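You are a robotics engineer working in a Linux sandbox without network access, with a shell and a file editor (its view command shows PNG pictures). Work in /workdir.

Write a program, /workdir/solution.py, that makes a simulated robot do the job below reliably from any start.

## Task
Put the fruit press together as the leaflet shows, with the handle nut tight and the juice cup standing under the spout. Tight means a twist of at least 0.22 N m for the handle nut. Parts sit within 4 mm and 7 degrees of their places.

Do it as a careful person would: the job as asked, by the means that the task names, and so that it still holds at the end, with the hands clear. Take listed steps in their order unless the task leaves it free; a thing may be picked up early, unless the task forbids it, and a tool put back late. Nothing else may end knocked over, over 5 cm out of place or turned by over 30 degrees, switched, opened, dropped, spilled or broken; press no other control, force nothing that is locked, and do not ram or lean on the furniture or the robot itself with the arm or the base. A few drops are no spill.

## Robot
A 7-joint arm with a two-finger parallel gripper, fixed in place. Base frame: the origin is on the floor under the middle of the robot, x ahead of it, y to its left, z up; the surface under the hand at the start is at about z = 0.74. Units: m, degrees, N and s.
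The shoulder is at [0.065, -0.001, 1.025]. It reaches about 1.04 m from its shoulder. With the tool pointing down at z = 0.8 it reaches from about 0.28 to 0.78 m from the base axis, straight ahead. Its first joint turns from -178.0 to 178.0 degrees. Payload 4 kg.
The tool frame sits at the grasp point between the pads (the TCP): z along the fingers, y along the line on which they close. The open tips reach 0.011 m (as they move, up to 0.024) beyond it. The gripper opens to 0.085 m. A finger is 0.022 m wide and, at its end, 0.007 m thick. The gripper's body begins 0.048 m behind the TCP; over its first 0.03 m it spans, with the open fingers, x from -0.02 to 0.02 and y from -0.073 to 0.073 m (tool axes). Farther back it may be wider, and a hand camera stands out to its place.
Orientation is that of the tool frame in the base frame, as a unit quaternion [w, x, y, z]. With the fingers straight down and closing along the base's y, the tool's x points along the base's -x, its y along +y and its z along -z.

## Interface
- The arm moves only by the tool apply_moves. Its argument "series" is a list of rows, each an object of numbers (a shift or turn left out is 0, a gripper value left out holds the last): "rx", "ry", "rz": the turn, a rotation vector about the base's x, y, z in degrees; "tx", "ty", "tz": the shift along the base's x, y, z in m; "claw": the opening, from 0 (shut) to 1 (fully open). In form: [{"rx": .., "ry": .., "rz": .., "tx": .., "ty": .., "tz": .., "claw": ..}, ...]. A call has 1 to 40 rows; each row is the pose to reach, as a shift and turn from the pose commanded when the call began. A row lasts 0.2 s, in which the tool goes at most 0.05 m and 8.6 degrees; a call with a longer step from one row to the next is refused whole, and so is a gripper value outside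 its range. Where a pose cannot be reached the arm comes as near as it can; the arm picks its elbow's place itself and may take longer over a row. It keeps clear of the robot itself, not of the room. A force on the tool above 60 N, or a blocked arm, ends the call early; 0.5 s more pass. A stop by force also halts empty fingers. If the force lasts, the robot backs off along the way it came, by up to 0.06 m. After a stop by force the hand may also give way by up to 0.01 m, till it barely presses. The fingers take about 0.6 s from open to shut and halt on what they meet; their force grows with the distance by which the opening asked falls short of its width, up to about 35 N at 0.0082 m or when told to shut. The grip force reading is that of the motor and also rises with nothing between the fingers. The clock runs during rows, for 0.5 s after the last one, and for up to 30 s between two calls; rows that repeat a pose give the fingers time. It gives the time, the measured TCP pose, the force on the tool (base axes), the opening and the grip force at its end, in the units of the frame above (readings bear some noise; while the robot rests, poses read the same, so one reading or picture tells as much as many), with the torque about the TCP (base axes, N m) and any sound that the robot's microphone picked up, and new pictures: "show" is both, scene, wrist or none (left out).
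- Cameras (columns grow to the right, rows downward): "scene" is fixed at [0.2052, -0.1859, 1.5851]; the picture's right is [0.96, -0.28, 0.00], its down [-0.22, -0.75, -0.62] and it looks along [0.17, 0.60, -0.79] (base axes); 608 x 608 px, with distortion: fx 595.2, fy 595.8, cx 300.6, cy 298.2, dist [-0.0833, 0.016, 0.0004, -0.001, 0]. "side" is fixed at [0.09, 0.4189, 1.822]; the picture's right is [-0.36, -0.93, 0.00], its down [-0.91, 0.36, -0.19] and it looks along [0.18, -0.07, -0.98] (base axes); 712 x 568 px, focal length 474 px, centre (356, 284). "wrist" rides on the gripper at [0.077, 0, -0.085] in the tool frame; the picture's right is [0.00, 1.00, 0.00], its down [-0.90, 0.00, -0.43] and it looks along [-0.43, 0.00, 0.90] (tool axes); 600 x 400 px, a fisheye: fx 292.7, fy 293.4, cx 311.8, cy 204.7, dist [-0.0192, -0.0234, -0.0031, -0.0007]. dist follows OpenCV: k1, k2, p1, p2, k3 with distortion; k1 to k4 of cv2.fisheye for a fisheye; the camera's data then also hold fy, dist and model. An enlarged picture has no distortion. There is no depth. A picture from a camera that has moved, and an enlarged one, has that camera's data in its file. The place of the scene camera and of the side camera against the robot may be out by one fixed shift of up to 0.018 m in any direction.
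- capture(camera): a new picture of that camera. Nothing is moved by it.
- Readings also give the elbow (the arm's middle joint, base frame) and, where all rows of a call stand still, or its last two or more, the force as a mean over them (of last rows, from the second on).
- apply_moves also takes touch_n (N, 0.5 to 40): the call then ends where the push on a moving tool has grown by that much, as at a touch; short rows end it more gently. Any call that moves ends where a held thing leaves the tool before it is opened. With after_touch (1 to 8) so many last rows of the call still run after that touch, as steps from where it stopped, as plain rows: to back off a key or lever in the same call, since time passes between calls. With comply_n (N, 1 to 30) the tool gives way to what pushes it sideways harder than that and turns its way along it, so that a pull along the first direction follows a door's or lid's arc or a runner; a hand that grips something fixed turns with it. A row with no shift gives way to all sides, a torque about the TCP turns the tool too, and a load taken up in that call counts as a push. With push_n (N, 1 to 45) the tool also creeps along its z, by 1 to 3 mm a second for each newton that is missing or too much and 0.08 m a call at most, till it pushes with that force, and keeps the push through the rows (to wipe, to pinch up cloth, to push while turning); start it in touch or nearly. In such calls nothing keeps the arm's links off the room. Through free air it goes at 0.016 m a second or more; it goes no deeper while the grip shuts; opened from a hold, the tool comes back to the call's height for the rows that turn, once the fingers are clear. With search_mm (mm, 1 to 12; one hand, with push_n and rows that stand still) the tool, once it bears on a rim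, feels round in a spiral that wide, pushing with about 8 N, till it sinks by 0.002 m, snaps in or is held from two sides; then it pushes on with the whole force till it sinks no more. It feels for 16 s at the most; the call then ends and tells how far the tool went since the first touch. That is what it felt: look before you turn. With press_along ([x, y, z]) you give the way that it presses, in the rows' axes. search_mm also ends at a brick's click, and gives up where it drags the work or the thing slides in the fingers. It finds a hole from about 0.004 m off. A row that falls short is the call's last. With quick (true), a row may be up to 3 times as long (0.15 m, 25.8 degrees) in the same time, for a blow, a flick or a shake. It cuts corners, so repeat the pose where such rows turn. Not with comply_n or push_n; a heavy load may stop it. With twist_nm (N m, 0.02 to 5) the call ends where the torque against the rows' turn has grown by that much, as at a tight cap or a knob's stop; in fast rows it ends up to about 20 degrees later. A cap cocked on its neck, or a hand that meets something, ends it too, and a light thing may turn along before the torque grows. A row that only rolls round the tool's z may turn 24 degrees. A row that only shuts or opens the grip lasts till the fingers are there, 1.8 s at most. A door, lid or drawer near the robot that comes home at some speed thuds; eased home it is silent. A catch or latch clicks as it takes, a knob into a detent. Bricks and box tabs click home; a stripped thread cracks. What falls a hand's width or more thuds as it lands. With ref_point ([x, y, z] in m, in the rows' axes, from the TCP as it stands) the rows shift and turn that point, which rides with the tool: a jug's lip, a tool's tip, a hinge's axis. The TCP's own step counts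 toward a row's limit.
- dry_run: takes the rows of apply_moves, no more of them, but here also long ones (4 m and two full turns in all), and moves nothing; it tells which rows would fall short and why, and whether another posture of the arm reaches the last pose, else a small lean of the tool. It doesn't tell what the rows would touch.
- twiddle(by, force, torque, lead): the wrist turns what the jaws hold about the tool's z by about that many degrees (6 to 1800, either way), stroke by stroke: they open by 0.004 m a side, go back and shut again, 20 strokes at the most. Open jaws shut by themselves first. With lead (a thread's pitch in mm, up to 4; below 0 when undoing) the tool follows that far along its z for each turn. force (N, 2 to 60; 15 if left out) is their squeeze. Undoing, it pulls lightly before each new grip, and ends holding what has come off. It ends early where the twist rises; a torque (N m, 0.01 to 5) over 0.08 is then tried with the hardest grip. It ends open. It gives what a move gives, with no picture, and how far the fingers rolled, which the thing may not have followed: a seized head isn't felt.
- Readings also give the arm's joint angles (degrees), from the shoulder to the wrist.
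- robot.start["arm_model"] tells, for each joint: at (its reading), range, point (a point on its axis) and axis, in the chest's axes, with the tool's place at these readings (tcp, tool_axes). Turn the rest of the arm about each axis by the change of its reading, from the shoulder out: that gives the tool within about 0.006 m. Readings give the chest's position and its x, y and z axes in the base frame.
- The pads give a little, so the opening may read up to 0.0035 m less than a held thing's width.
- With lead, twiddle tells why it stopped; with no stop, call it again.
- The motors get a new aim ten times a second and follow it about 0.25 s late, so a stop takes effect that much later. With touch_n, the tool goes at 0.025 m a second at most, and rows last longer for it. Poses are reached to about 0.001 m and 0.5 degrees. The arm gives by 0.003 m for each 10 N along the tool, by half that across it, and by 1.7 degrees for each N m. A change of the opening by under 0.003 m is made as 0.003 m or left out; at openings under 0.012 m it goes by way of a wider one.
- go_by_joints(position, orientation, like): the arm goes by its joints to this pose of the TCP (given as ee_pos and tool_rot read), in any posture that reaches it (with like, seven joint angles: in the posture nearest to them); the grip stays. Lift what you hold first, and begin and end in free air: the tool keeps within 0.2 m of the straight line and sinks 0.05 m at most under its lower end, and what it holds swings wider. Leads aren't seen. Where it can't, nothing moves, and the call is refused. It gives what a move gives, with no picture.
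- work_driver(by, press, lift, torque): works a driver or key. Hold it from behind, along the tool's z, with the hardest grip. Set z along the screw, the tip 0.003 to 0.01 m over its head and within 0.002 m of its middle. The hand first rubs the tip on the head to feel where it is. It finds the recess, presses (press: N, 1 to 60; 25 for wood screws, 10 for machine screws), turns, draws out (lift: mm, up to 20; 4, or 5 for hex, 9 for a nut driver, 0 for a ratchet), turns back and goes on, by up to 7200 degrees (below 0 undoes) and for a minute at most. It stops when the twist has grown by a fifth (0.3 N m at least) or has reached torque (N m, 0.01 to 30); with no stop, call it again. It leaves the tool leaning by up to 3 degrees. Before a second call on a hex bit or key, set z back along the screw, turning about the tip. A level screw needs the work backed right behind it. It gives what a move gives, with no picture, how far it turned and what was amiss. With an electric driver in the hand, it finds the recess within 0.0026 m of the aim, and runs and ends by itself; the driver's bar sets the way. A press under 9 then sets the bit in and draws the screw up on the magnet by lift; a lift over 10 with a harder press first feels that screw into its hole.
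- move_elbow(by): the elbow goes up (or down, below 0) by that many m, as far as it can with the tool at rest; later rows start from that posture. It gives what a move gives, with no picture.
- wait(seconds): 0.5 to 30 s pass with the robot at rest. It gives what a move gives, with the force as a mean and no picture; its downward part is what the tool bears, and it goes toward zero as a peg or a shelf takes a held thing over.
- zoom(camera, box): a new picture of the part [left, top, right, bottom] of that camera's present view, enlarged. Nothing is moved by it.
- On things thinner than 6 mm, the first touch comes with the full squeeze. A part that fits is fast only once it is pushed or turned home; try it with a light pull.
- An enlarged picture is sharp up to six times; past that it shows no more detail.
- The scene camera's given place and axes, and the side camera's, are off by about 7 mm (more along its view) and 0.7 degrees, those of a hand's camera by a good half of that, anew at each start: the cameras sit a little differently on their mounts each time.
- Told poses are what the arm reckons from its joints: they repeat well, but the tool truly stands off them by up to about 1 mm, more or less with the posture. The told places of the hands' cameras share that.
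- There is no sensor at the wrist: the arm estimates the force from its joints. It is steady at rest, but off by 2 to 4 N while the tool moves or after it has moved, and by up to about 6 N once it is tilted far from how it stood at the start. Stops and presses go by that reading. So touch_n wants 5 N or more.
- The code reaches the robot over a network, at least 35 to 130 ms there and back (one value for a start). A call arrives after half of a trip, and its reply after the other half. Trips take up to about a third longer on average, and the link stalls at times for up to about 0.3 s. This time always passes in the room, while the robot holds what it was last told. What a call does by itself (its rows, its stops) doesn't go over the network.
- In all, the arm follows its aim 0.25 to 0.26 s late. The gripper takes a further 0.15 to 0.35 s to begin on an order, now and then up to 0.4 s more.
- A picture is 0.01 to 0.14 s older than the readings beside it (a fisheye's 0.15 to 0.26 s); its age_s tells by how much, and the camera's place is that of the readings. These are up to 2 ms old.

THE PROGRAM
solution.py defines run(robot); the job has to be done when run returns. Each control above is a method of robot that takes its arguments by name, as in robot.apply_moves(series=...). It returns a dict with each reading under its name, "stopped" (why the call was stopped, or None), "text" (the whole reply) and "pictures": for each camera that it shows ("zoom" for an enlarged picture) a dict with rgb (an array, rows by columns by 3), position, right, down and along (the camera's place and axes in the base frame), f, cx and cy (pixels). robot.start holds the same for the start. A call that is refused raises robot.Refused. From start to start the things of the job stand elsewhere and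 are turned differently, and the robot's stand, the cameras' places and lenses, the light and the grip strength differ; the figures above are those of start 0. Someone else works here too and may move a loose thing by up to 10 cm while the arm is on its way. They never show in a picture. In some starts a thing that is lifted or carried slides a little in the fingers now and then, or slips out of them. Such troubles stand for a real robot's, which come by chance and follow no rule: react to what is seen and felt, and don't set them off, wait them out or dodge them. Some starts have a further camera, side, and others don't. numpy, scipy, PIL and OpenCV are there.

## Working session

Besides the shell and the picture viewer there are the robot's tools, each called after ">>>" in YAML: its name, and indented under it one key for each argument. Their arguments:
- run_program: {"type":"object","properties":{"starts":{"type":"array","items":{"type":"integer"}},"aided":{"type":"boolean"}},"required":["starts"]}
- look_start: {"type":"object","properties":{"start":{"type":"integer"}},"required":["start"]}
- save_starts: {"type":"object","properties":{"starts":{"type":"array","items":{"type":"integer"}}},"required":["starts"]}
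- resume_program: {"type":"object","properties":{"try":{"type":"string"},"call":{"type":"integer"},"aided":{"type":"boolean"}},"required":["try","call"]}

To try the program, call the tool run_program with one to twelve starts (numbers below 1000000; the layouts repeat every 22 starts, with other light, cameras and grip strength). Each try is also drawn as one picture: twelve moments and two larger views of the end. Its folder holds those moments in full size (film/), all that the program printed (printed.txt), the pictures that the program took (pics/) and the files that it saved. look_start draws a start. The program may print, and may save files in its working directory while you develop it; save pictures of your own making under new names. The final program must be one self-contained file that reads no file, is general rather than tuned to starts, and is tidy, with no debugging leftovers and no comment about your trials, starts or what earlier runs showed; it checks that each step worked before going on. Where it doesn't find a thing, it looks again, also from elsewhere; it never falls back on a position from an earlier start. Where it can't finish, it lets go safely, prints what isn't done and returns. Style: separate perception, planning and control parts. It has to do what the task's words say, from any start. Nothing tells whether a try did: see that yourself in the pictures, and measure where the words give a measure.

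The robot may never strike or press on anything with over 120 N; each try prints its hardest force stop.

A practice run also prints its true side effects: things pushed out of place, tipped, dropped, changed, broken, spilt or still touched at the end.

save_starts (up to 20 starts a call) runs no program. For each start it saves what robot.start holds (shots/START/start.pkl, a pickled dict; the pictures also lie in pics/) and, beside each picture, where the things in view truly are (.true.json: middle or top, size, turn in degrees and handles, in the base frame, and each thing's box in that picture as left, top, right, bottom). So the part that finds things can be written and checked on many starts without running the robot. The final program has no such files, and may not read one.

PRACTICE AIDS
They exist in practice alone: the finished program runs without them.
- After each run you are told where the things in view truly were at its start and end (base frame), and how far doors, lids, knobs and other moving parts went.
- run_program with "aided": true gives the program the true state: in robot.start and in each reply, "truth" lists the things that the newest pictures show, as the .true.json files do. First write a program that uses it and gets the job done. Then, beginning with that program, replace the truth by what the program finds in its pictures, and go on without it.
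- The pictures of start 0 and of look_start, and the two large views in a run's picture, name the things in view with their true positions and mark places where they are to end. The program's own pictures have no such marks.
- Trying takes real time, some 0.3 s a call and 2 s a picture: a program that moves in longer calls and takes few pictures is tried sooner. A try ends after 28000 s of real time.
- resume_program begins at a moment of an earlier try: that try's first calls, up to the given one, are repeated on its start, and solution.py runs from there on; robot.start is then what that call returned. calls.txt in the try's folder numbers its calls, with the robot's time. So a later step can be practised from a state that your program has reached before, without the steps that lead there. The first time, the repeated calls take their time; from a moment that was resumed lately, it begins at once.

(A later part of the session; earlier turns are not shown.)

```bash
cd /workdir; cat src/d_find.py src/d_g_fallen.py
```

```text
# ======================================================================================
# Perception: finding things, and keeping track of them
# ======================================================================================

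TABLE_GUESS = 0.74
CONVINCING = 0.45       # support above which a fit near an expected pose is believed

TINTS = {
    "": lambda light, a, b: True,
    "red": lambda light, a, b: (a > 16) & (a > 0.9 * b) & (b > 0),
    "warm": lambda light, a, b: (a > -0.08 * light) & ((a < 0.8 * b) & (b > 4) | (light > 62)),     # or in glare
    "grey": lambda light, a, b: (np.abs(a) < 7) & (b < 11),
    "teal": lambda light, a, b: (a < -0.12 * light) & (b < -0.3 * a),
    "pale": lambda light, a, b: (light > 35) & (a > -0.09 * light) & (b < 0.12 * light),
}


def tinted(tint, lab):
    return TINTS[tint](*np.moveaxis(lab, -1, 0))


@dataclass(eq=False)
class Item:
    shape: Shape
    pose: np.ndarray
    quality: float = 1.0

    @property
    def centre(self):
        return moved(self.pose, self.shape.middle)

    @property
    def hull(self):
        return moved(self.pose, self.shape.hull)

    @property
    def solids(self):
        return [solid.at(self.pose) for solid in self.shape.solids]

    @property
    def end_for_end(self):
        return self.pose @ shift(z=self.shape.height) @ turn("y", 180.0)

    def descriptions(self):
        """The poses to plan with. Either end of a lying stave may count as its top; a round part may roll."""
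        if tilt(self.pose) < 30.0:
            return [self.pose]
        if self.shape.period:
            return [self.pose, self.end_for_end] if self.shape is STAVE else [self.pose]
        return [self.pose @ turn("z", bearing(self.pose[2, :2]))]

    def overlaps(self, other):
        return np.linalg.norm(self.centre - other.centre) < 0.8 * (self.shape.radius + other.shape.radius)


def red_pan(view, table):
    """Roughly where the press's red pan stands, or None if the view shows no such patch."""
    count, _, stats, middles = cv2.connectedComponentsWithStats(tinted("red", view.lab).astype(np.uint8))
    if count < 2:
        return None
    largest = stats[1:, cv2.CC_STAT_AREA].argmax() + 1
    point = view.on_level(middles[largest], table + PAN_FLOOR)
    return point if stats[largest, cv2.CC_STAT_AREA] * view.pixel_size(point) ** 2 > (60 * MM) ** 2 else None


def spot_base(view, table, mounted=()):
    """The best fit of the press base anywhere in the view; mounted are the solids on it, in its frame."""
    rims = np.vstack(BASE.edges[:2])[::2]
    guesses = [guess for _, pose in TopView.whole(view, table + PAN_FLOOR).spot(rims, [shift(z=table)], 1)
               for guess in best_yaw(BASE, pose, view, 4)]
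    fits = [locate(BASE, guess, [view], spread(3, 6, 0.3, 2), [solid.at(guess) for solid in mounted], tries=1)
            for guess in guesses]
    return max(fits, key=lambda fit: fit.support, default=Fit(np.eye(4), 0.0))


def top_outline(shape, pose):
    """Some of the edges that show from straight above. The ring's slots are left out, so any turn of it will do."""
    if shape is RING:
        return np.vstack(shape.edges[:2])[::2]
    eye = moved(inverse(pose), pose[:3, 3] + UP)
    edges = shape.outline(eye)
    shown = ~np.any([solid.cuts(edges[:, :3], eye, -0.4 * MM) for solid in shape.solids], axis=0)
    edges = edges[shown & (moved(pose, edges[:, :3])[:, 2] > moved(pose, shape.hull)[:, 2].min() + 3 * MM)]
    return edges[::len(edges) // 80 + 1]


def standing(shape):
    """The turns in which a part is looked for when it stands upright."""
    return [turn("z", yaw) for yaw in np.arange(0.0, 1.0 if shape is RING else shape.period or 1.0, 9.0)]


def sightings(top, shape, turns, level, count):
    """Where the top view suggests the part, resting at the level in one of the turns: (score, item) pairs."""
    poses = [shape.resting(rotation, level) for rotation in turns]
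    return [(score, Item(shape, pose)) for score, pose in top.spot(top_outline(shape, poses[0]), poses, count)]


def judge(shape, fit, view):
    """How credible a fit is: by its edges, by how much of it shows and by its colour."""
    pixels = view.project(moved(fit.pose, shape.pivot + 0.85 * (shape.edges[0][::3, :3] - shape.pivot)))
    colour = np.median(view.sample(view.lab, pixels[None])[0], axis=0)
    shown = min(fit.seen / (0.4 * len(shape.outline(moved(inverse(fit.pose), view.eye)))), 1.0)
    return (fit.support + fit.weakest) / 2 * shown * (1.0 if tinted(shape.tint, colour) else 0.6)


def examine(item, view, scatter, blockers):
    """The sighting fitted to the view, with its quality."""
    shape = item.shape
    guess = best_yaw(shape, item.pose, view)[0] if shape is RING else item.pose
    fit = locate(shape, guess, [view], scatter, blockers, tries=1)
    return Item(shape, fit.pose, judge(shape, fit, view))


def detect(view, shapes, level, blockers=()):
    """The parts of the given shapes that the view shows standing at about that level."""
    top, found = TopView.whole(view, level + 0.02), []
    candidates = [pair for shape in shapes for pair in sightings(top, shape, standing(shape), level, 2 * KIT[shape] + 1)]
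    for score, item in sorted(candidates, key=lambda pair: -pair[0]):
        if score > 0.3 and not any(item.overlaps(other) and other.quality > 0.75 for other in found):
            found.append(examine(item, view, spread(2, 2, 0.5, 5) if item.shape is STAVE else spread(2, 4, 5, 5), blockers))
    return [item for item in found if item.quality > 0.5 and abs(item.hull[:, 2].min() - level) < 14 * MM]


def relocate(item, views, blockers, slack):
    """A known part's fit, within some mm of slack: it rests flat unless a tilted pose fits clearly better."""
    shape, side = item.shape, nearest_axis(item.pose[2, :3])
    flat = swung(item.pose, item.pose[:3, :3] @ side, UP, item.centre)
    scatter = np.r_[np.full(3, slack * MM), np.radians(1.4 * slack * np.abs(side) + 0.05)]
    fit = locate(shape, flat, views, scatter, blockers)
    if fit.support < 0.78:
        tilted = locate(shape, item.pose, views, spread(slack, slack, 1.7 * slack, 1.4 * slack), blockers)
        return tilted if tilted.support > fit.support + 0.06 else fit
    return fit


def locate_held(shape, grip, view, blockers):
    """The fit of a part that the tool was last known to hold at the grip pose, in the part's frame."""
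    near, far = spread(1.2, 1.2, 2.5, 2), spread(4, 5, 9, 5)
    if shape is STAVE:      # with its faces flat on the pads it can do little but slide and swivel between them
        across = nearest_axis(grip[:3, 1])
        grip = shift(*across * (across @ (shape.middle - grip[:3, 3]))) @ swung(grip, grip[:3, 1], across, grip[:3, 3])
        fixed = np.r_[across != 0, across == 0]
        near, far = (np.where(fixed, spread(0.8, 0.8, 0.8, 0.8), scatter) for scatter in (near, far))
    guess = view.tool @ inverse(grip)
    fit = locate(shape, guess, [view], near, blockers)
    if fit.support < 0.7:
        slid = locate(shape, guess, [view], far, blockers)
        return slid if slid.support > fit.support + 0.05 else fit
    return fit


def sits_as(item, fit):
    """Whether the fit shows the part upright in the place where it belongs."""
    offset = (moved(fit.pose, item.shape.middle) - item.centre) * [1.0, 1.0, 0.7]     # height is the least certain
    return fit.support > 0.5 and np.linalg.norm(offset) < 3.5 * MM and tilt(fit.pose) < 6.5


def find_leaflet(views, guess):
    """The leaflet's solids, placed where they cover the most pale pixels; none if it isn't in the views."""
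    across, along = np.meshgrid(np.linspace(-1.15, 1.15, 16), np.linspace(-1.2, 1.0, 14))
    points = moved(LEAFLET.pose, np.c_[0 * across.ravel(), across.ravel(), along.ravel()] * LEAFLET.half)
    signs = np.where(np.maximum(np.abs(across), np.abs(along)).ravel() <= 1.0, 1.0, -1.0)
    masks = [cv2.blur(np.where(tinted("pale", view.lab), 1.0, -1.0).astype(np.float32), (15, 15)) for view in views]
    random, best, score = np.random.default_rng(0), guess, 0.0
    for scale in (1.0, 0.4, 0.15, 0.05):
        trials = [nudged(best, change) for change in random.normal(size=(400, 6)) * spread(100, 0, 0, 15) * scale]
        placed = np.array([moved(pose, points) for pose in trials])
        scores = sum(view.sample(mask, view.project(placed).clip(-9, 9999)) @ signs for view, mask in zip(views, masks))
        if scores.max() > score:
            best, score = trials[scores.argmax()], scores.max()
    return [LEAFLET.at(best)] if score > 0.2 * len(points) else []


def find_mats(views, world):
    """The tops of the mats that the parts are laid out on, taken a little low."""
    cell, middle, level = 2 * MM, world.base.centre, world.table + MAT_THICKNESS
    x, y = np.meshgrid(*[np.arange(value - 0.6, value + 0.6, cell) for value in middle[:2]])
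    points = np.dstack([x, y, np.full(x.shape, level)])
    votes = sum(view.sample(np.where(tinted("teal", view.lab), 1.0, -1.0).astype(np.float32),
                            view.project(points).clip(-9, 9999)) for view in views)
    count, patches = cv2.connectedComponents(cv2.morphologyEx(np.uint8(votes > 0), cv2.MORPH_OPEN, np.ones((5, 5))))
    for item in world.loose_parts(RING) + world.loose_parts(HOOP):      # their green is too like the mats'
        patches[np.linalg.norm(points - item.centre, axis=2) < 1.5 * item.shape.radius] = 0
    patches = [np.float32(points[patches == label, :2]) for label in range(1, count)]
    outlines = [cv2.minAreaRect(patch) for patch in patches if len(patch) * cell ** 2 > 0.1 ** 2]
    return [Box(shift(*centre, level - 2 * MM) @ turn("z", yaw), np.r_[size, 0.0] / 2) for centre, size, yaw in outlines]


class World:
    """What the robot believes about the table."""

    def __init__(self, base_pose):
        self.table = base_pose[2, 3]
        self.base = Item(BASE, levelled(base_pose, self.table))
        self.mounted, self.loose = [], []
        self.rack, self.mats, self.leaflet = [], [], []     # solids
        self.misses = []        # tool poses from which gripping has failed

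    @property
    def items(self):
        return [self.base] + self.mounted + self.loose

    def anchor(self, shape):
        return next(item for item in [self.base] + self.mounted if item.shape is shape)

    def move_press(self, anchor, pose):
        """One part of the press has been seen at this pose; the rest goes with it."""
        change = pose @ inverse(anchor.pose)
        for item in [self.base] + self.mounted:
            item.pose = rigid(change @ item.pose)

    def level_press(self):
        self.move_press(self.base, levelled(self.base.pose, self.table))

    def loose_parts(self, shape):
        return [item for item in self.loose if item.shape is shape]

    def merge(self, found):
        """Take in sightings. Where they clash, or there are too many of a kind, the more credible stay."""
        candidates, self.loose = self.loose + found, []
        for item in sorted(candidates, key=lambda item: -item.quality):
            taken = any(item.overlaps(other) for other in self.loose)
            if not taken and len(self.loose_parts(item.shape)) < KIT[item.shape]:
                self.loose.append(item)

    def has_room_for(self, item, slack):
        """Whether a part can be where it seems to be: above the table, and not inside anything known."""
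        points = moved(item.pose, item.shape.cloud[::5])
        inside = np.any([points[:, 2] < self.table - slack]
                        + [solid.cuts(points, points, -slack / 2) for solid in self.blockers(item.centre)], axis=0)
        twin = any(other.shape is item.shape and np.linalg.norm(other.centre - item.centre) < 14 * MM
                   for other in self.mounted + self.loose)
        return inside.mean() < 0.12 and not twin

    def bears(self, item):
        """Whether there is anything for the part to rest on."""
        gap = cdist(item.hull, self.cloud(item.centre)).min(initial=item.hull[:, 2].min() - self.table - BOARD_TOP)
        return gap < 14 * MM

    def others(self, point, radius, without):
        items = [item for item in self.items if np.linalg.norm((item.centre - point)[:2]) < radius + 2 * item.shape.radius]
        return [item for item in items if without is None or not np.allclose(item.centre, without.centre)]

    def blockers(self, point, without=None):
        """The solids that may hide something at the point from a camera above."""
        return [solid for item in self.others(point, 0.1, without) for solid in item.solids]

    def cloud(self, point, without=None):
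        """Points on everything that a hand working at the point might hit."""
        points = [moved(item.pose, item.shape.cloud) for item in self.others(point, 0.3, without)]
        points += [solid.surface(6 * MM) for solid in self.rack + self.mats + self.leaflet]
        points = np.vstack(points + [np.zeros((0, 3))])
        return points[np.linalg.norm(points - point, axis=1) < 0.38]

    def neighbours(self, item):
        """The loose parts that leave no room for a finger beside this one."""
        near = [other for other in self.others(item.centre, 0.08, item) if other in self.loose]
        return [other for other in near if cdist(other.hull, moved(item.pose, item.shape.cloud)).min() < 25 * MM]

    def free_spots(self):
        """Places on the mats, each with the room that there is round it."""
        for mat in self.mats:
            points = self.cloud(mat.pose[:3, 3])
            points = points[points[:, 2] > self.table + MAT_THICKNESS + MM, :2]
            for spot in Box(np.eye(4), (mat.half - 50 * MM).clip(min=0.0)).surface(25 * MM):
                spot = np.r_[moved(mat.pose, spot)[:2], self.table + MAT_THICKNESS]
                yield spot, np.linalg.norm(points - spot[:2], axis=1).min(initial=0.1)


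# ======================================================================================
# Perception: parts that have fallen, in whatever pose
# ======================================================================================

def spaced(rows, count):
    return rows[np.linspace(0, len(rows) - 1, count).astype(int)]


class Aspects:
    """What shows of a part from each of many directions: points on its edges and on its faces."""

    def __init__(self, shape, count=300):
        heights, angles = np.linspace(-0.997, 0.997, count), 137.508 * np.arange(count)
        self.ways = np.array([np.sqrt(1 - z * z) * compass(angle) + z * UP for z, angle in zip(heights, angles)])
        edges, faces = [], []
        for way in self.ways:
            eye = shape.middle + 0.4 * way
            outline = shape.outline(eye)
            hidden = np.any([solid.cuts(outline[:, :3], eye, -0.4 * MM) for solid in shape.solids], axis=0)
            edges.append(spaced(outline[~hidden], 56))
            near_first = shape.cloud[np.argsort(-shape.cloud @ way)]
            cells = np.round(moved(inverse(tilt_to(-way)), near_first)[:, :2] / (4.5 * MM))
            faces.append(spaced(near_first[np.unique(cells, axis=0, return_index=True)[1]], 40))
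        self.edges, self.faces = np.array(edges), shape.middle + 0.92 * (np.array(faces) - shape.middle)
        corners = shape.hull[ConvexHull(shape.hull).simplices]
        self.facets = np.cross(corners[:, 1] - corners[:, 0], corners[:, 2] - corners[:, 0]) / 2


aspects_of = lru_cache(maxsize=None)(Aspects)


def likeness(tint, lab):
    """How plainly each pixel has the tint, in light or in shade: from -1 to 1, and 0 if that tells nothing."""
    light, a, b = cv2.split(lab)
    margins = {"warm": [b - 1, 0.8 * b + 4 - a, a + 0.2 * light + 2], "grey": [4 - b, 8 - a, a + 0.1 * light]}
    return (np.min(margins.get(tint, [0 * light]), axis=0) / 4).clip(-1, 1)


class Backdrop:
    """A view together with what is known to be in it, so that anything else of a tint stands out."""

    def __init__(self, view, world, tint):
        self.view, self.pixel = view, view.pixel_size(view.on_level(view.size / 2, world.table))
        self.depth = np.full(view.lab.shape[:2], 9.0, np.float32)
        unlike = np.zeros(view.lab.shape[:2], np.uint8)     # where nothing of that tint is to be expected
        for mat in world.mats:
            self.fill(unlike, mat, 1)
        clouds = [(moved(item.pose, item.shape.cloud), item.shape.tint != tint) for item in world.items]
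        clouds += [(solid.surface(4 * MM), True) for solid in world.rack]
        points = np.vstack([np.c_[cloud, np.full(len(cloud), differs)] for cloud, differs in clouds])
        points = points[(points[:, 2] > world.table + BOARD_TOP + MM) & view.contains(view.project(points[:, :3]), -9)]
        dots = np.c_[view.project(points[:, :3]), np.linalg.norm(points[:, :3] - view.eye, axis=1), points[:, 3]]
        for x, y, depth, differs in dots[np.argsort(-dots[:, 2])].tolist():
            for image, value in ((self.depth, depth), (unlike, differs)):
                cv2.circle(image, (round(x), round(y)), round(2.9 * MM * view.focal / depth), value, -1)
        for part in view.hand:
            self.fill(self.depth, part, 0.0)
        unlike = cv2.erode(unlike, np.ones((2 * round(3.5 * MM / self.pixel) + 1,) * 2, np.uint8))
        stray = np.minimum(likeness(tint, view.lab), unlike)
        self.stray = lru_cache(maxsize=None)(lambda blur: cv2.GaussianBlur(stray, (0, 0), blur / 2))

    def fill(self, image, solid, value):
        pixels = self.view.project(solid.corners).clip(-9999, 9999).astype(np.int32)
        cv2.fillConvexPoly(image, cv2.convexHull(pixels), value)

    def in_sight(self, points):
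        """The points' pixels, and which of them nothing known hides."""
        pixels = self.view.project(points).clip(-9, 9999)
        known = self.view.sample(self.depth, pixels, cv2.INTER_NEAREST)
        return pixels, np.linalg.norm(points - self.view.eye, axis=-1) < known + 4 * MM

    def evidence(self, shape, poses, blur):
        """For each pose, about how many square mm speak for it: its tint where none is known, and edges."""
        aspects, turns, origins = aspects_of(shape), poses[:, :3, :3].transpose(0, 2, 1), poses[:, None, :3, 3]
        ways = unit(((self.view.eye - origins) @ poses[:, :3, :3])[:, 0] - shape.middle)
        index, area = (ways @ aspects.ways.T).argmax(1), np.abs(ways @ aspects.facets.T).sum(1) / 2 / MM ** 2
        blur = 1.5 * 2 ** int(np.clip(round(np.log2(blur / self.pixel / 1.5)), 0, 3))
        edges = np.concatenate([aspects.edges[index, :, :3] @ turns + origins, aspects.edges[index, :, 3:] @ turns], 2)
        pixels, shown = self.in_sight(edges[..., :3])
        x, y = np.moveaxis(self.view.edge_normals(edges)[1], -1, 0)
        cos, sin = np.moveaxis(self.view.sample(self.view.edge_field(blur), pixels), -1, 0)
        outline = (shown * ((cos * (x * x - y * y) + sin * 2 * x * y).clip(max=1.0) - 0.3)).mean(1)
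        pixels, shown = self.in_sight(aspects.faces[index] @ turns + origins)
        return 25 * np.sqrt(area) * outline + area * (shown * self.view.sample(self.stray(blur), pixels)).mean(1)

    def guesses(self, shape, table, random, count=5000):
        """Random poses that lie across stray patches of the tint; half of them stand upright."""
        rows, columns = np.nonzero(self.stray(6.0) > 0.5)
        if not len(rows):
            return np.zeros((0, 4, 4))
        picks, heights = random.integers(len(rows), size=count), table + 0.008 + 0.15 * random.random(count) ** 2
        quaternions = random.normal(size=(count, 4))
        quaternions[::2, :2] = 0.0
        middles = [self.view.on_level(np.r_[columns[k], rows[k]], z) for k, z in zip(picks, heights)]
        return many_poses(Rotation.from_quat(quaternions).as_matrix(), np.array(middles), shape.middle)


def many_poses(rotations, places, point):
    """The poses with these rotations that bring the point to these places."""
    poses = np.tile(np.eye(4), (len(rotations), 1, 1))
    poses[:, :3, :3], poses[:, :3, 3] = rotations, places - rotations @ point
    return poses


def outline_guesses(view, shape, world):
    """Poses in which the part's outline fits the view, when it stands, lies or leans on the table or the press."""
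    if shape is STAVE:
        slopes = [(turn("y", 90.0) @ turn("z", roll), np.arange(0.0, 180.0, 7.5)) for roll in (0.0, 90.0)]
    else:
        slopes = [(turn("y", slope), np.arange(0.0, 360.0, 30.0)) for slope in (20.0, 45.0, 90.0)]
    turns = [standing(shape)] + [[turn("z", yaw) @ slope for yaw in yaws] for slope, yaws in slopes]
    table, press = TopView.whole(view, world.table + 0.02), TopView(view, world.base.centre, BASE.radius)
    floors = [(table, 4 * MM), (table, 20 * MM)]
    if view.contains(view.project(world.base.centre), -100):
        floors += [(press, level) for level in (76 * MM, 92 * MM, 120 * MM, 150 * MM)]
    return np.array([item.pose for (top, level), alike in product(floors, turns)
                     for _, item in sightings(top, shape, alike, world.table + level, 5 + KIT[shape])]).reshape(-1, 4, 4)


def evolve(shape, poses, backdrops, world, random):
    """Improve the poses by ever smaller random changes. Returns the best distinct ones, the very best first."""
    def judged(trials, blur):
        depth = world.table - (trials[:, 2, :3] @ spaced(shape.hull, 40).T).min(1) - trials[:, 2, 3]
        scores = np.mean([backdrop.evidence(shape, trials, blur) for backdrop in backdrops], axis=0)
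        return scores - 1e5 * depth.clip(min=0.0) - 1e4 * (trials[:, 2, 2] < -0.35)      # sunk or upside down

    def distinct(trials, scores, count):
        marks = (trials[:, :3, :3] @ np.array([shape.middle, UP * 0.02]).T).transpose(0, 2, 1)
        marks = np.c_[marks[:, 0] + trials[:, :3, 3], (marks[:, 1, :, None] * marks[:, 1, None]).reshape(-1, 9) / 0.02]
        spots = backdrops[-1].view.project(marks[:, :3]) * backdrops[-1].pixel
        order, chosen, crowd = np.argsort(-scores), [], np.zeros(len(trials))
        while len(order) and len(chosen) < count:
            chosen.append(order[0])
            crowd += np.linalg.norm(spots - spots[order[0]], axis=1) < 30 * MM
            order = order[(np.linalg.norm(marks[order] - marks[order[0]], axis=1) > 9 * MM) & (crowd[order] < count / 3)]
        return trials[chosen], scores[chosen]

    scores = judged(poses, 3 * MM)
    for count, stride in ((90, 5.0), (70, 4.0), (50, 3.0), (36, 2.0), (24, 1.4), (16, 1.0), (12, 0.7), (10, 0.5)):
        poses, scores = distinct(poses, scores, count)
        for _ in range(3):
            trials = np.repeat(poses, 2400 // len(poses), axis=0)
            changes = random.normal(size=(len(trials), 6)) * spread(1, 1, 3, 3) * stride * random.random((len(trials), 1))
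            changes[::2400 // len(poses)] = 0.0
            turns = Rotation.from_rotvec(changes[:, 3:]).as_matrix() @ trials[:, :3, :3]
            trials = many_poses(turns, trials[:, :3, :3] @ shape.middle + trials[:, :3, 3] + changes[:, :3], shape.middle)
            table = judged(trials, 0.7 * stride * MM).reshape(len(poses), -1)
            poses, scores = trials.reshape(len(poses), -1, 4, 4)[np.arange(len(poses)), table.argmax(1)], table.max(1)
    return distinct(poses, scores, 10)


def detect_fallen(views, shape, world):
    """Where the views may show a part that has fallen, in any pose and also on the press; the likeliest first."""
    random, backdrops = np.random.default_rng(len(world.misses)), [Backdrop(view, world, shape.tint) for view in views]
    poses = [pose for pose in outline_guesses(views[-1], shape, world) if world.has_room_for(Item(shape, pose), 5 * MM)]
    poses = np.concatenate([np.reshape(poses, (-1, 4, 4)), backdrops[-1].guesses(shape, world.table, random)])
    found = []
    for pose, score in zip(*evolve(shape, poses, backdrops, world, random)) if len(poses) else ():
        item = Item(shape, best_yaw(shape, pose, views[-1])[0] if shape is RING else pose)
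        if world.has_room_for(item, 5 * MM) and not any(item.overlaps(other) for other in found):
            guesses = [item.pose, item.end_for_end] if shape is CUP and tilt(pose) > 70.0 else [item.pose]
            fit = max((locate(shape, guess, views, spread(1.5, 1.5, 3, 3), world.blockers(item.centre), tries=2)
                       for guess in guesses), key=lambda fit: fit.support)
            item = Item(shape, fit.pose, judge(shape, fit, views[-1]) + min(score / 5000, 0.2))
            if item.quality > 0.4 and world.has_room_for(item, 4 * MM) and world.bears(item):
                found.append(item)
    return found


def apart_in(view, items):
    """The items without those that the view shows in the same place as an earlier one."""
    kept = []
    for item in items:
        if all(angle_between(item.centre - view.eye, other.centre - view.eye) > 4.0 for other in kept):
            kept.append(item)
    return kept
```

```bash
cd /workdir; cat src/a_geometry.py src/b_models.py
```

```text
"""Assemble the fruit press with one arm and a parallel gripper.

The file has five parts: geometry, models of the parts and of the hand, perception,
planning, and control. Lengths are in metres and angles in degrees; poses are 4 x 4
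matrices in the robot's base frame unless their name says otherwise.
"""
from contextlib import suppress
from dataclasses import dataclass, field, replace
from functools import cached_property, lru_cache
from itertools import chain, product

import cv2
import numpy as np
from scipy.spatial import ConvexHull
from scipy.spatial.distance import cdist
from scipy.spatial.transform import Rotation

MM = 0.001
UP = np.array([0.0, 0.0, 1.0])


# ======================================================================================
# Geometry
# ======================================================================================

def frame(rotation, position):
    pose = np.eye(4)
    pose[:3, :3], pose[:3, 3] = rotation, position
    return pose


def shift(x=0.0, y=0.0, z=0.0):
    return frame(np.eye(3), (x, y, z))


def turn(axis, degrees):
    vector = np.radians(degrees) * np.eye(3)["xyz".index(axis)]
    return frame(cv2.Rodrigues(vector)[0], 0.0)


def inverse(pose):
    return frame(pose[:3, :3].T, -pose[:3, :3].T @ pose[:3, 3])


def rigid(pose):
    """The pose freed of rounding errors."""
    return frame(Rotation.from_matrix(pose[:3, :3]).as_matrix(), pose[:3, 3])


def moved(pose, points):
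    return points @ pose[:3, :3].T + pose[:3, 3]


def raised(pose, height):
    return shift(z=height) @ pose


def backed_off(tool, height):
    """The tool pose drawn back along its fingers till it is so much higher."""
    return tool @ shift(z=height / tool[2, 2])


def nudged(pose, change, pivot=np.zeros(3)):
    """The pose shifted and turned (radians) along its own axes, about a point of its own."""
    rotation = cv2.Rodrigues(np.asarray(change[3:], float))[0]
    return pose @ frame(rotation, change[:3] + pivot - rotation @ pivot)


def unit(vectors):
    return vectors / (np.linalg.norm(vectors, axis=-1, keepdims=True) + 1e-12)


def wrapped(degrees, period=360.0):
    return (degrees + period / 2) % period - period / 2


def bearing(vector):
    return np.degrees(np.arctan2(vector[1], vector[0]))


def compass(degrees):
    return np.array([np.cos(np.radians(degrees)), np.sin(np.radians(degrees)), 0.0])


def angle_between(a, b):
    return np.degrees(np.arccos(np.clip(unit(a) @ unit(b), -1.0, 1.0)))


def rotation_between(a, b):
    """Rotation vector in degrees, along the base's axes, that turns pose a into pose b."""
    return Rotation.from_matrix(b[:3, :3] @ a[:3, :3].T).as_rotvec(degrees=True)


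def turn_between(a, b):
    return np.linalg.norm(rotation_between(a, b))


def distance(a, b):
    return np.linalg.norm(a[:3, 3] - b[:3, 3])


def blend(a, b, share):
    rotation = cv2.Rodrigues(np.radians(rotation_between(a, b)) * share)[0]
    return frame(rotation @ a[:3, :3], a[:3, 3] + share * (b[:3, 3] - a[:3, 3]))


def pointing_down(azimuth, slant):
    """Tool pose with the camera side toward the azimuth and the tips slanting that way."""
    return turn("z", azimuth) @ turn("x", 180.0) @ turn("y", slant)


def tilt_to(direction):
    """The smallest turn that takes straight down into the direction."""
    return swung(np.eye(4), -UP, direction, np.zeros(3))


def heading(tool):
    """The azimuth of the tool's camera side once its lean is taken out."""
    return bearing((inverse(tilt_to(tool[:3, 2])) @ tool)[:3, 0])


def levelled(pose, height):
    """The pose set upright at the given height."""
    return shift(*pose[:2, 3], height) @ turn("z", bearing(pose[:3, 0]))


def tilt(pose):
    return angle_between(pose[:3, 2], UP)


def lean(tool):
    return angle_between(tool[:3, 2], -UP)


def nearest_axis(direction):
    return np.sign(direction) * (np.arange(3) == np.abs(direction).argmax())


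def swung(pose, start, goal, pivot):
    """The pose turned about the pivot by the smallest turn that takes direction start into goal."""
    rotation = cv2.Rodrigues(unit(np.cross(start, goal)) * np.radians(angle_between(start, goal)))[0]
    return frame(rotation, pivot - rotation @ pivot) @ pose


def steps(low, high, spacing):
    return np.linspace(low, high, max(int(np.ceil((high - low) / spacing)), 1) + 1)


def straight(start, goal, stride=35 * MM, swing=7.0):
    """Poses in even steps along the straight way from start (left out) to goal."""
    count = int(max(distance(start, goal) / stride, turn_between(start, goal) / swing)) + 1
    return [blend(start, goal, (index + 1) / count) for index in range(count)]


def slab_crossing(start, way, half):
    """Interval of t in which start + t * way lies within +-half."""
    way = np.where(np.abs(way) < 1e-9, 1e-9, way)
    a, b = (-half - start) / way, (half - start) / way
    return np.minimum(a, b), np.maximum(a, b)


def circle_crossing(start, way, radius):
    """Interval of t in which start + t * way lies within the radius round the z axis."""
    a = (way[:, :2] ** 2).sum(1) + 1e-12
    b = (start[:, :2] * way[:, :2]).sum(1) / a
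    root = np.sqrt(np.maximum(b * b - ((start[:, :2] ** 2).sum(1) - radius ** 2) / a, 0.0))
    return -b - root, -b + root


@dataclass
class Box:
    pose: np.ndarray
    half: np.ndarray

    def at(self, pose):
        return Box(pose @ self.pose, self.half)

    def cuts(self, points, eye, margin):
        start = moved(inverse(self.pose), points)
        way = moved(inverse(self.pose), eye) - start
        enter, leave = slab_crossing(start, way, self.half + margin)
        return np.minimum(leave.min(1), 1.0) > np.maximum(enter.max(1), 0.0)

    @cached_property
    def corners(self):
        return self.surface(np.inf)

    def surface(self, spacing):
        grid = np.stack(np.meshgrid(*[steps(-h, h, spacing) for h in self.half]), -1).reshape(-1, 3)
        return moved(self.pose, grid[(np.abs(grid) > self.half - 1e-9).any(1)])


@dataclass
class Tube:
    pose: np.ndarray
    inner: float
    outer: float
    half: float

    def at(self, pose):
        return Tube(pose @ self.pose, self.inner, self.outer, self.half)

    def cuts(self, points, eye, margin):
        start = moved(inverse(self.pose), points)
        way = moved(inverse(self.pose), eye) - start
        low, high = slab_crossing(start[:, 2], way[:, 2], self.half + margin)
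        enter, leave = circle_crossing(start, way, self.outer + margin)
        enter = np.maximum(np.maximum(enter, low), 0.0)
        leave = np.minimum(np.minimum(leave, high), 1.0)
        hole_in, hole_out = circle_crossing(start, way, max(self.inner - margin, 0.0))
        return (leave > enter) & ((enter < hole_in) | (leave > hole_out))

    def surface(self, spacing):
        rims = {(r, z) for r in steps(self.inner, self.outer, spacing) for z in (-self.half, self.half)}
        rims |= {(r, z) for r in (self.inner, self.outer) for z in steps(-self.half, self.half, spacing)}
        points = []
        for radius, z in sorted(rims):
            angles = steps(0.0, 2 * np.pi, spacing / max(radius, spacing))[1:]
            points.append(np.c_[radius * np.cos(angles), radius * np.sin(angles), np.full(len(angles), z)])
        return moved(self.pose, np.vstack(points))


def box(x, y, z):
    """A box from its ranges in mm."""
    ranges = np.array([x, y, z], float) * MM
    return Box(shift(*ranges.mean(1)), np.abs(ranges[:, 1] - ranges[:, 0]) / 2)


def tube(inner, outer, low, high, x=0.0, y=0.0):
    """An upright tube from its measures in mm."""
    return Tube(shift(x * MM, y * MM, (low + high) / 2 * MM), inner * MM, outer * MM, (high - low) / 2 * MM)


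def rim(radius, z, count, x=0.0, y=0.0):
    """Points (columns 0-2) and tangents (columns 3-5) of a level circle given in mm."""
    angles = np.linspace(0.0, 2 * np.pi, count, endpoint=False)
    cos, sin = np.cos(angles), np.sin(angles)
    return np.c_[(x + radius * cos) * MM, (y + radius * sin) * MM, np.full(count, z * MM), -sin, cos, 0 * cos]


def line(start, end, count):
    """Points and tangents of a straight edge given in mm."""
    start, end = np.array(start, float) * MM, np.array(end, float) * MM
    shares = (np.arange(count)[:, None] + 0.7) / (count + 0.4)
    return np.c_[start + shares * (end - start), np.tile(unit(end - start), (count, 1))]


def rectangle(x, y, z, along_x, along_y):
    return np.vstack([line((x[0], side, z), (x[1], side, z), along_x) for side in y]
                     + [line((side, y[0], z), (side, y[1], z), along_y) for side in x])


def moved_edges(pose, edges):
    return np.c_[moved(pose, edges[:, :3]), edges[:, 3:] @ pose[:3, :3].T]


def rod_outline(start, end, radius, count, eye):
    """The two edges of a round rod (in mm) as seen from the eye."""
    axis = line(start, end, count)
    toward = eye - axis[:, :3]
    toward -= (toward * axis[:, 3:]).sum(1, keepdims=True) * axis[:, 3:]
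    sine = np.minimum(radius * MM / (np.linalg.norm(toward, axis=1, keepdims=True) + 1e-9), 1.0)
    ahead, aside = unit(toward) * sine, np.cross(axis[:, 3:], unit(toward)) * np.sqrt(1 - sine ** 2)
    return np.vstack([np.c_[axis[:, :3] + radius * MM * (ahead + side * aside), axis[:, 3:]] for side in (1, -1)])


def ball_outline(centre, radius, count, eye):
    centre = np.array(centre, float) * MM
    toward = unit(eye - centre)
    aside = unit(np.cross(toward, np.eye(3)[np.argmin(np.abs(toward))]))
    return moved_edges(frame(np.c_[aside, np.cross(toward, aside), toward], centre), rim(radius, 0.0, count))


# ======================================================================================
# Models of the parts (in mm, the origin under each part's middle) and of the hand
# ======================================================================================

@dataclass(eq=False)
class Shape:
    name: str
    height: float
    radius: float                               # of the room that its body takes on the table
    solids: list                                # what hides edges and what the hand must miss
    edges: list                                 # sharp edges
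    rods: list = field(default_factory=list)    # round rods and balls, whose outline depends on the view
    balls: list = field(default_factory=list)
    period: float = 0.0                         # turn after which it looks the same; 0 if it is round
    tint: str = ""                              # the colour of its top, where that tells it apart

    @cached_property
    def pivot(self):
        return self.edges[0][:, :3].mean(0)

    @property
    def middle(self):
        return UP * self.height / 2

    @cached_property
    def cloud(self):
        return np.vstack([solid.surface(4 * MM) for solid in self.solids])

    @cached_property
    def hull(self):
        return self.cloud[ConvexHull(self.cloud).vertices]

    def resting(self, rotation, level):
        """The pose so turned, with its middle over the origin and its lowest point at the level."""
        pose = rotation @ shift(*-self.middle)
        return raised(pose, level - moved(pose, self.hull)[:, 2].min())

    def outline(self, eye):
        """Edge points for a view from the eye. Edges that run toward it look short and keep fewer."""
        edges = np.vstack(self.edges + [rod_outline(*rod, eye) for rod in self.rods]
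                          + [ball_outline(*ball, eye) for ball in self.balls])
        slant = np.linalg.norm(np.cross(edges[:, 3:], unit(eye - edges[:, :3])), axis=1)
        return edges[np.diff(np.floor(np.cumsum(np.minimum(1.5 * slant, 1.0))), prepend=0.0) > 0]


PAN_FLOOR, BOARD_TOP, SPINDLE_TOP, PIN_TOP = 72 * MM, 14 * MM, 198 * MM, 92.5 * MM
CUP_MARK = np.array([0.0, -132 * MM, BOARD_TOP])
SLOT_RADIUS, SLOT_FLOOR, SLOT_COUNT = 52 * MM, 3 * MM, 10
MAT_THICKNESS = 8 * MM
HOOP_SKIRT = 14.3 * MM      # how far the hoop reaches down over the staves
THREAD_LEAD_IN = 5 * MM     # how far the nut slips over the spindle before the threads meet
THREAD_PITCH = 2 * MM

BASE = Shape(
    "press base", SPINDLE_TOP, 92 * MM,
    solids=[tube(88, 92, 72.3, 82.5), tube(0, 90, 70, 72), tube(0, 7, 72, 196), tube(0, 4, 72, 91, x=76),
            tube(0, 4, 72, 91, x=-76), box((-4.5, 4.5), (-120, -92), (62, 78)),
            box((-100, 100), (-168, 100), (10, 14))],
    edges=[rim(92, 82.3, 100), rim(88, 82.5, 60), rim(92, 72.5, 60), rim(5, 198, 16), rim(7, 196, 16),
           rim(2.5, 92.6, 8, x=76), rim(2.5, 92.6, 8, x=-76), rim(4, 91, 12, x=76), rim(4, 91, 12, x=-76),
           rim(28, 14.2, 30, y=-132), rim(31, 14.2, 30, y=-132)],
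    rods=[((0, 0, 110), (0, 0, 192), 7, 12), ((0, -95, 74), (0, -110, 72), 4.2, 6)],
    period=360.0)

RING = Shape(
    "socket ring", 16 * MM, 64 * MM,
    solids=[tube(43.5, 63.7, 0, 16), tube(4.9, 9.1, 0, 8, x=76), tube(4.9, 9.1, 0, 8, x=-76),
            box((63, 68), (-5, 5), (0, 8)), box((-68, -63), (-5, 5), (0, 8))],
    edges=[rim(63.7, 16, 70), rim(43.5, 16, 50)]
    + [rim(radius, 7.8, 16, x=x) for radius in (4.9, 9.1) for x in (76, -76)]
    + [moved_edges(turn("z", 36 * k), rectangle((46.5, 57.5), (-12.5, 12.5), 16, 4, 6)) for k in range(SLOT_COUNT)],
    period=180.0)

HOOP = Shape(
    "top hoop", 17 * MM, 63 * MM,
    solids=[tube(47.7, 62.7, 14.3, 17), tube(60, 62.7, 0, 14.3)],
    edges=[rim(62.7, 16.8, 100), rim(47.7, 16.8, 100), rim(62.7, 0.3, 50)])

DISC = Shape(
    "drain disc", 24 * MM, 42 * MM,
    solids=[tube(8, 41.6, 0, 6), tube(8, 14, 6, 24)],
    edges=[rim(41.6, 5.9, 90), rim(14, 23.9, 40), rim(8, 23.9, 30)],
    tint="grey")

PLATE = Shape(
    "pressing plate", 28 * MM, 44 * MM,
    solids=[tube(8, 44.4, 0, 13), tube(8, 17, 13, 28)],
    edges=[rim(44.4, 13, 90), rim(8, 28, 36), rim(17, 28, 36), rim(44.4, 0.3, 50)],
    tint="warm")

STAVE = Shape(
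    "stave", 75 * MM, 18 * MM,
    solids=[box((-12, 12), (-5, 5), (1.5, 73.5))],
    edges=[rectangle((-12, 12), (-5, 5), z, 12, 8) for z in (73.5, 1.5)]
    + [rectangle((-10.5, 10.5), (-3.5, 3.5), z, 6, 3) for z in (75, 0)]
    + [line((x, y, 2), (x, y, 73), 28) for x in (-12, 12) for y in (-5, 5)],
    period=180.0, tint="warm")

SPACER = Shape(
    "spacer block", 16 * MM, 23 * MM,
    solids=[tube(8, 23.5, 1, 14.8), tube(9.5, 23.5, 0, 16)],
    edges=[rim(23.5, 15.8, 80), rim(8, 14.6, 30), rim(9.5, 15.9, 24), rim(23.5, 0.3, 50), rim(8, 1.3, 20)],
    tint="warm")

WASHER = Shape(
    "washer", 8 * MM, 21 * MM,
    solids=[tube(8, 21.1, 0.5, 7.3)],
    edges=[rim(21.1, 7.4, 80), rim(7.9, 7, 30), rim(8.9, 8, 20), rim(21.1, 0.6, 50), rim(7.9, 1, 20)],
    tint="warm")

NUT = Shape(
    "handle nut", 27 * MM, 20 * MM,
    solids=[tube(0, 15.5, 0, 26.8), box((-41, 41), (-2.8, 2.8), (11.3, 17.3)),
            box((42.5, 53.5), (-5.5, 5.5), (9.3, 19.3)), box((-53.5, -42.5), (-5.5, 5.5), (9.3, 19.3))],
    edges=[rim(15.5, 26.8, 50), rim(15.5, 0.5, 30)],
    rods=[((17, 0, 14.3), (39, 0, 14.3), 4.3, 10), ((-17, 0, 14.3), (-39, 0, 14.3), 4.3, 10),
          ((0, 0, 2), (0, 0, 25), 15.5, 6)],
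    balls=[((48, 0, 14.3), 8.35, 28), ((-48, 0, 14.3), 8.35, 28)],
    period=180.0, tint="red")

CUP = Shape(
    "juice cup", 43 * MM, 26 * MM,
    solids=[tube(23, 26, 38, 42.8), tube(23, 25, 20, 38), tube(0, 24, 0, 20)],
    edges=[rim(26, 42.8, 80), rim(22.9, 42.8, 80), rim(24, 0.3, 60)],
    rods=[((0, 0, low), (0, 0, low + 10), 24.25 + low / 21, 6) for low in (1, 11, 21, 31)],
    tint="grey")

CUP_LYING = turn("y", -87.0)    # it tapers

KIT = {RING: 1, DISC: 1, STAVE: SLOT_COUNT, HOOP: 1, PLATE: 1, SPACER: 3, WASHER: 1, NUT: 1, CUP: 1}
STACK = PAN_FLOOR + np.cumsum([0.0] + [part.height for part in (DISC, PLATE, SPACER, SPACER, SPACER, WASHER)])
RACK = box((-28, 28), (-9, 9), (0, 16))                                 # the piece of the rack round one stave
LEAFLET = box((0, 4), (-210, 210), (0, 297)).at(turn("y", 30.0))        # leans back from its foot along x

OPEN_GAP = 85 * MM
CAMERA_MIDDLE = np.array([54.0, 0.0, -100.0]) * MM


def tip_reach(gap):
    """How far the finger tips stand beyond the TCP: the links swing forward as they close."""
    swing = 37 * MM - (OPEN_GAP - gap) / 2
    return np.sqrt((57.5 * MM) ** 2 - swing ** 2) - 33 * MM


def link(start, end, half_width):
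    """A finger link between two pivots given as (y, z) in mm."""
    start, end = np.array(start) * MM, np.array(end) * MM
    pose = shift(0.0, *(start + end) / 2) @ turn("x", bearing(end - start))
    return Box(pose, np.array([half_width * MM, np.linalg.norm(end - start) / 2 + 5 * MM, 6.5 * MM]))


@lru_cache(maxsize=None)
def hand_boxes(gap_mm):
    """The gripper, its camera and the wrist as boxes in the tool frame; the pads come first."""
    inner, tip = gap_mm / 2, tip_reach(gap_mm * MM) / MM
    closed = 1 - gap_mm * MM / OPEN_GAP
    knuckle, heel = (64 - 6 * closed ** 2, -90 + 25 * closed), (inner + 25.5, tip - 52)
    finger = [box((-11, 11), (inner, inner + 6.5), (tip - 37.5, tip)),
              box((-7.5, 7.5), (inner + 6.5, inner + 13), (tip - 40, tip - 6.5)),
              box((-14, 14), (inner + 1, inner + 27), (tip - 57, tip - 39)),
              link((12.7, -77), (inner + 7.5, tip - 45.5), 19.5), link(heel, knuckle, 14),
              link((31, -84), knuckle, 5)]
    body = [box((-15, 15), (-27, 27), (-66, -48)), box((-15, 15), (-42, 42), (-102, -66)),
            box((-38, 38), (-38, 38), (-165, -101)), box((-54, -30), (-14, 14), (-124, -83)),
            box((38, 70), (-7, 7), (-127, -102)), box((35, 79), (-48, 48), (-172, -135)),
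            box((-46, 46), (-46, 46), (-355, -165)), box((66, 100), (-14, 14), (-118, -83))]
    return [side for part in finger for side in (part, part.at(turn("z", 180.0)))] + body
```

```bash
cd /workdir; ls runs | tail -12; cat work/seg.py work/t18.py work/t7.py; ls runs/027_start76 | head -40
```

```text
024_start59
024_start60
025_start62
025_start63
026_start52
026_start63
027_start66
027_start69
027_start73
027_start76
027_start80
027_start83
import sys,re
run,k=sys.argv[1],int(sys.argv[2]); n=int(sys.argv[3]) if len(sys.argv)>3 else 40
segs=[[]]
for l in open(f'/workdir/runs/{run}/log.txt'):
    segs[-1].append(l)
    if 'RESULT' in l: segs.append([])
L=[l for l in segs[k] if re.search(r'DROP| X |confirm |fallen #|plan |lowered|RESULT|> |gripped|inspect|worked',l)]
out=[];skip=0
for l in L:
    if re.search(r'fallen #.*\[\]$',l.strip()): skip+=1; continue
    out.append((f'(+{skip} empty) ' if skip else '')+re.sub(r' y-?\d+\.\d','',re.sub(r'\.\d(?=[ \]])','',l.strip()))[:190]); skip=0
print('\n'.join(out[:n]))
from t7 import *
import json
def with_mats(d,k):
    W,R,P=load(d+f'state{k}.pkl'); S0=pickle.load(open(d+'state0.pkl','rb'))
    if not W.mats:
        fs=sorted(glob.glob(d+'pics/*_zoom.png'))[:14]
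        V=[View(dict(json.load(open(f[:-3]+'json')),rgb=cv2.imread(f)[:,:,::-1].copy()),S0['mount']) for f in fs[2:]]
        W.mats=find_mats(V,W)
    return W,R,P
if __name__=='__main__':
  from case import case
  d='../runs/024_start52/'
  for k,f in ((11,'v066_rerefit_stave'),(11,'v094_reconfirm_stave')):
    W,R,P=with_mats(d,k); print([(m.half*2000).round().tolist() for m in W.mats])
    W.loose=[i for i in W.loose if i.shape is not STAVE]
    it=Item(STAVE,case(d+f'cases/{f}.pkl')[1]['fit']); W.loose.append(it)
    step=[s for s in leaflet_steps() if s.shape is STAVE and all(distance(P.anchor_pose(s)@s.seats[0],m.pose)>0.01 for m in W.mounted)][0]
    t=time.time(); print([ (desc(s)) for s in next(P.parkings(STAVE)).seats], round(time.time()-t,1))
    for i in [it]+W.neighbours(it):
        t=time.time(); p=P.fetching(i,step,shift(.3,.3,1.1)@pointing_down(45,0))
        print(i.shape.name,p and (p.step.anchor and 'seat',len(p.step.seats),round(p.cost,1),p.hold.width,p.hold.room,(p.hold.pose[:3,3]*1000).round(),round(lean(i.pose@p.hold.pose))),round(time.time()-t,1))
from dev import *
def load(path):
    S=pickle.load(open(path,'rb')); names={k.name:k for k in KIT}
    R=Reach.__new__(Reach); R.__dict__.update(S['reach'])
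    W=World(S['base']); W.table=S['table']
    W.mats=[Box(*b) for b in S.get('mats',[])]
    for key in ('mounted','loose'): setattr(W,key,[Item(names[n],p,q) for n,p,q in S[key]])
    FX=[Box(*b) for b in S['fixtures']]; W.rack=[b for b in FX if b.half[1]<.1]; W.leaflet=[b for b in FX if b.half[1]>.1]; P=Planner(W,R); P.area=S['area']
    return W,R,P
if __name__=='__main__':
  for s,out in ((0,0),(3,0),(7,0),(10,0),(7,.05),(7,.1)):
    W,R,P=load(f'../runs/011_start{s}/state18.pkl'); step=leaflet_steps()[18]
    if out: W.move_press(W.base,shift(*(out*compass(R.azimuth(W.base.centre))))@W.base.pose)
    nut=[i for i in W.loose if i.shape is NUT][0]
    t=time.time(); p=P.transfer(nut,step,shift(.3,.3,1.1)@pointing_down(45,0))
    print(s,'r',round(R.radius(W.base.centre),3),p and (p.hold.kind,round(p.cost,2),R.posture(W.base.pose@p.seat@p.hold.pose).round()),round(time.time()-t,1))
    nut.pose=W.base.pose@p.seat@turn('z',-80); W.loose.remove(nut); W.mounted.append(nut); o=[]
    for k in range(5):
        t=time.time(); q=P.stroke(nut)
        o.append(f"{q.hold.kind[0]}/{q.hold.kind[3]} {q.step.twist:.0f} c{q.cost:.1f} j7 {R.posture(nut.pose@q.hold.pose)[6]:.0f} {time.time()-t:.1f}s"); nut.pose=nut.pose@turn('z',-q.step.twist)
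    print('   ',' | '.join(o))
calls.txt
cases
film
film.png
fits
log.txt
pics
printed.txt
solution.py
state0.pkl
state1.pkl
state2.pkl
state3.pkl
state4.pkl
state5.pkl
state6.pkl
state7.pkl
track.txt
```

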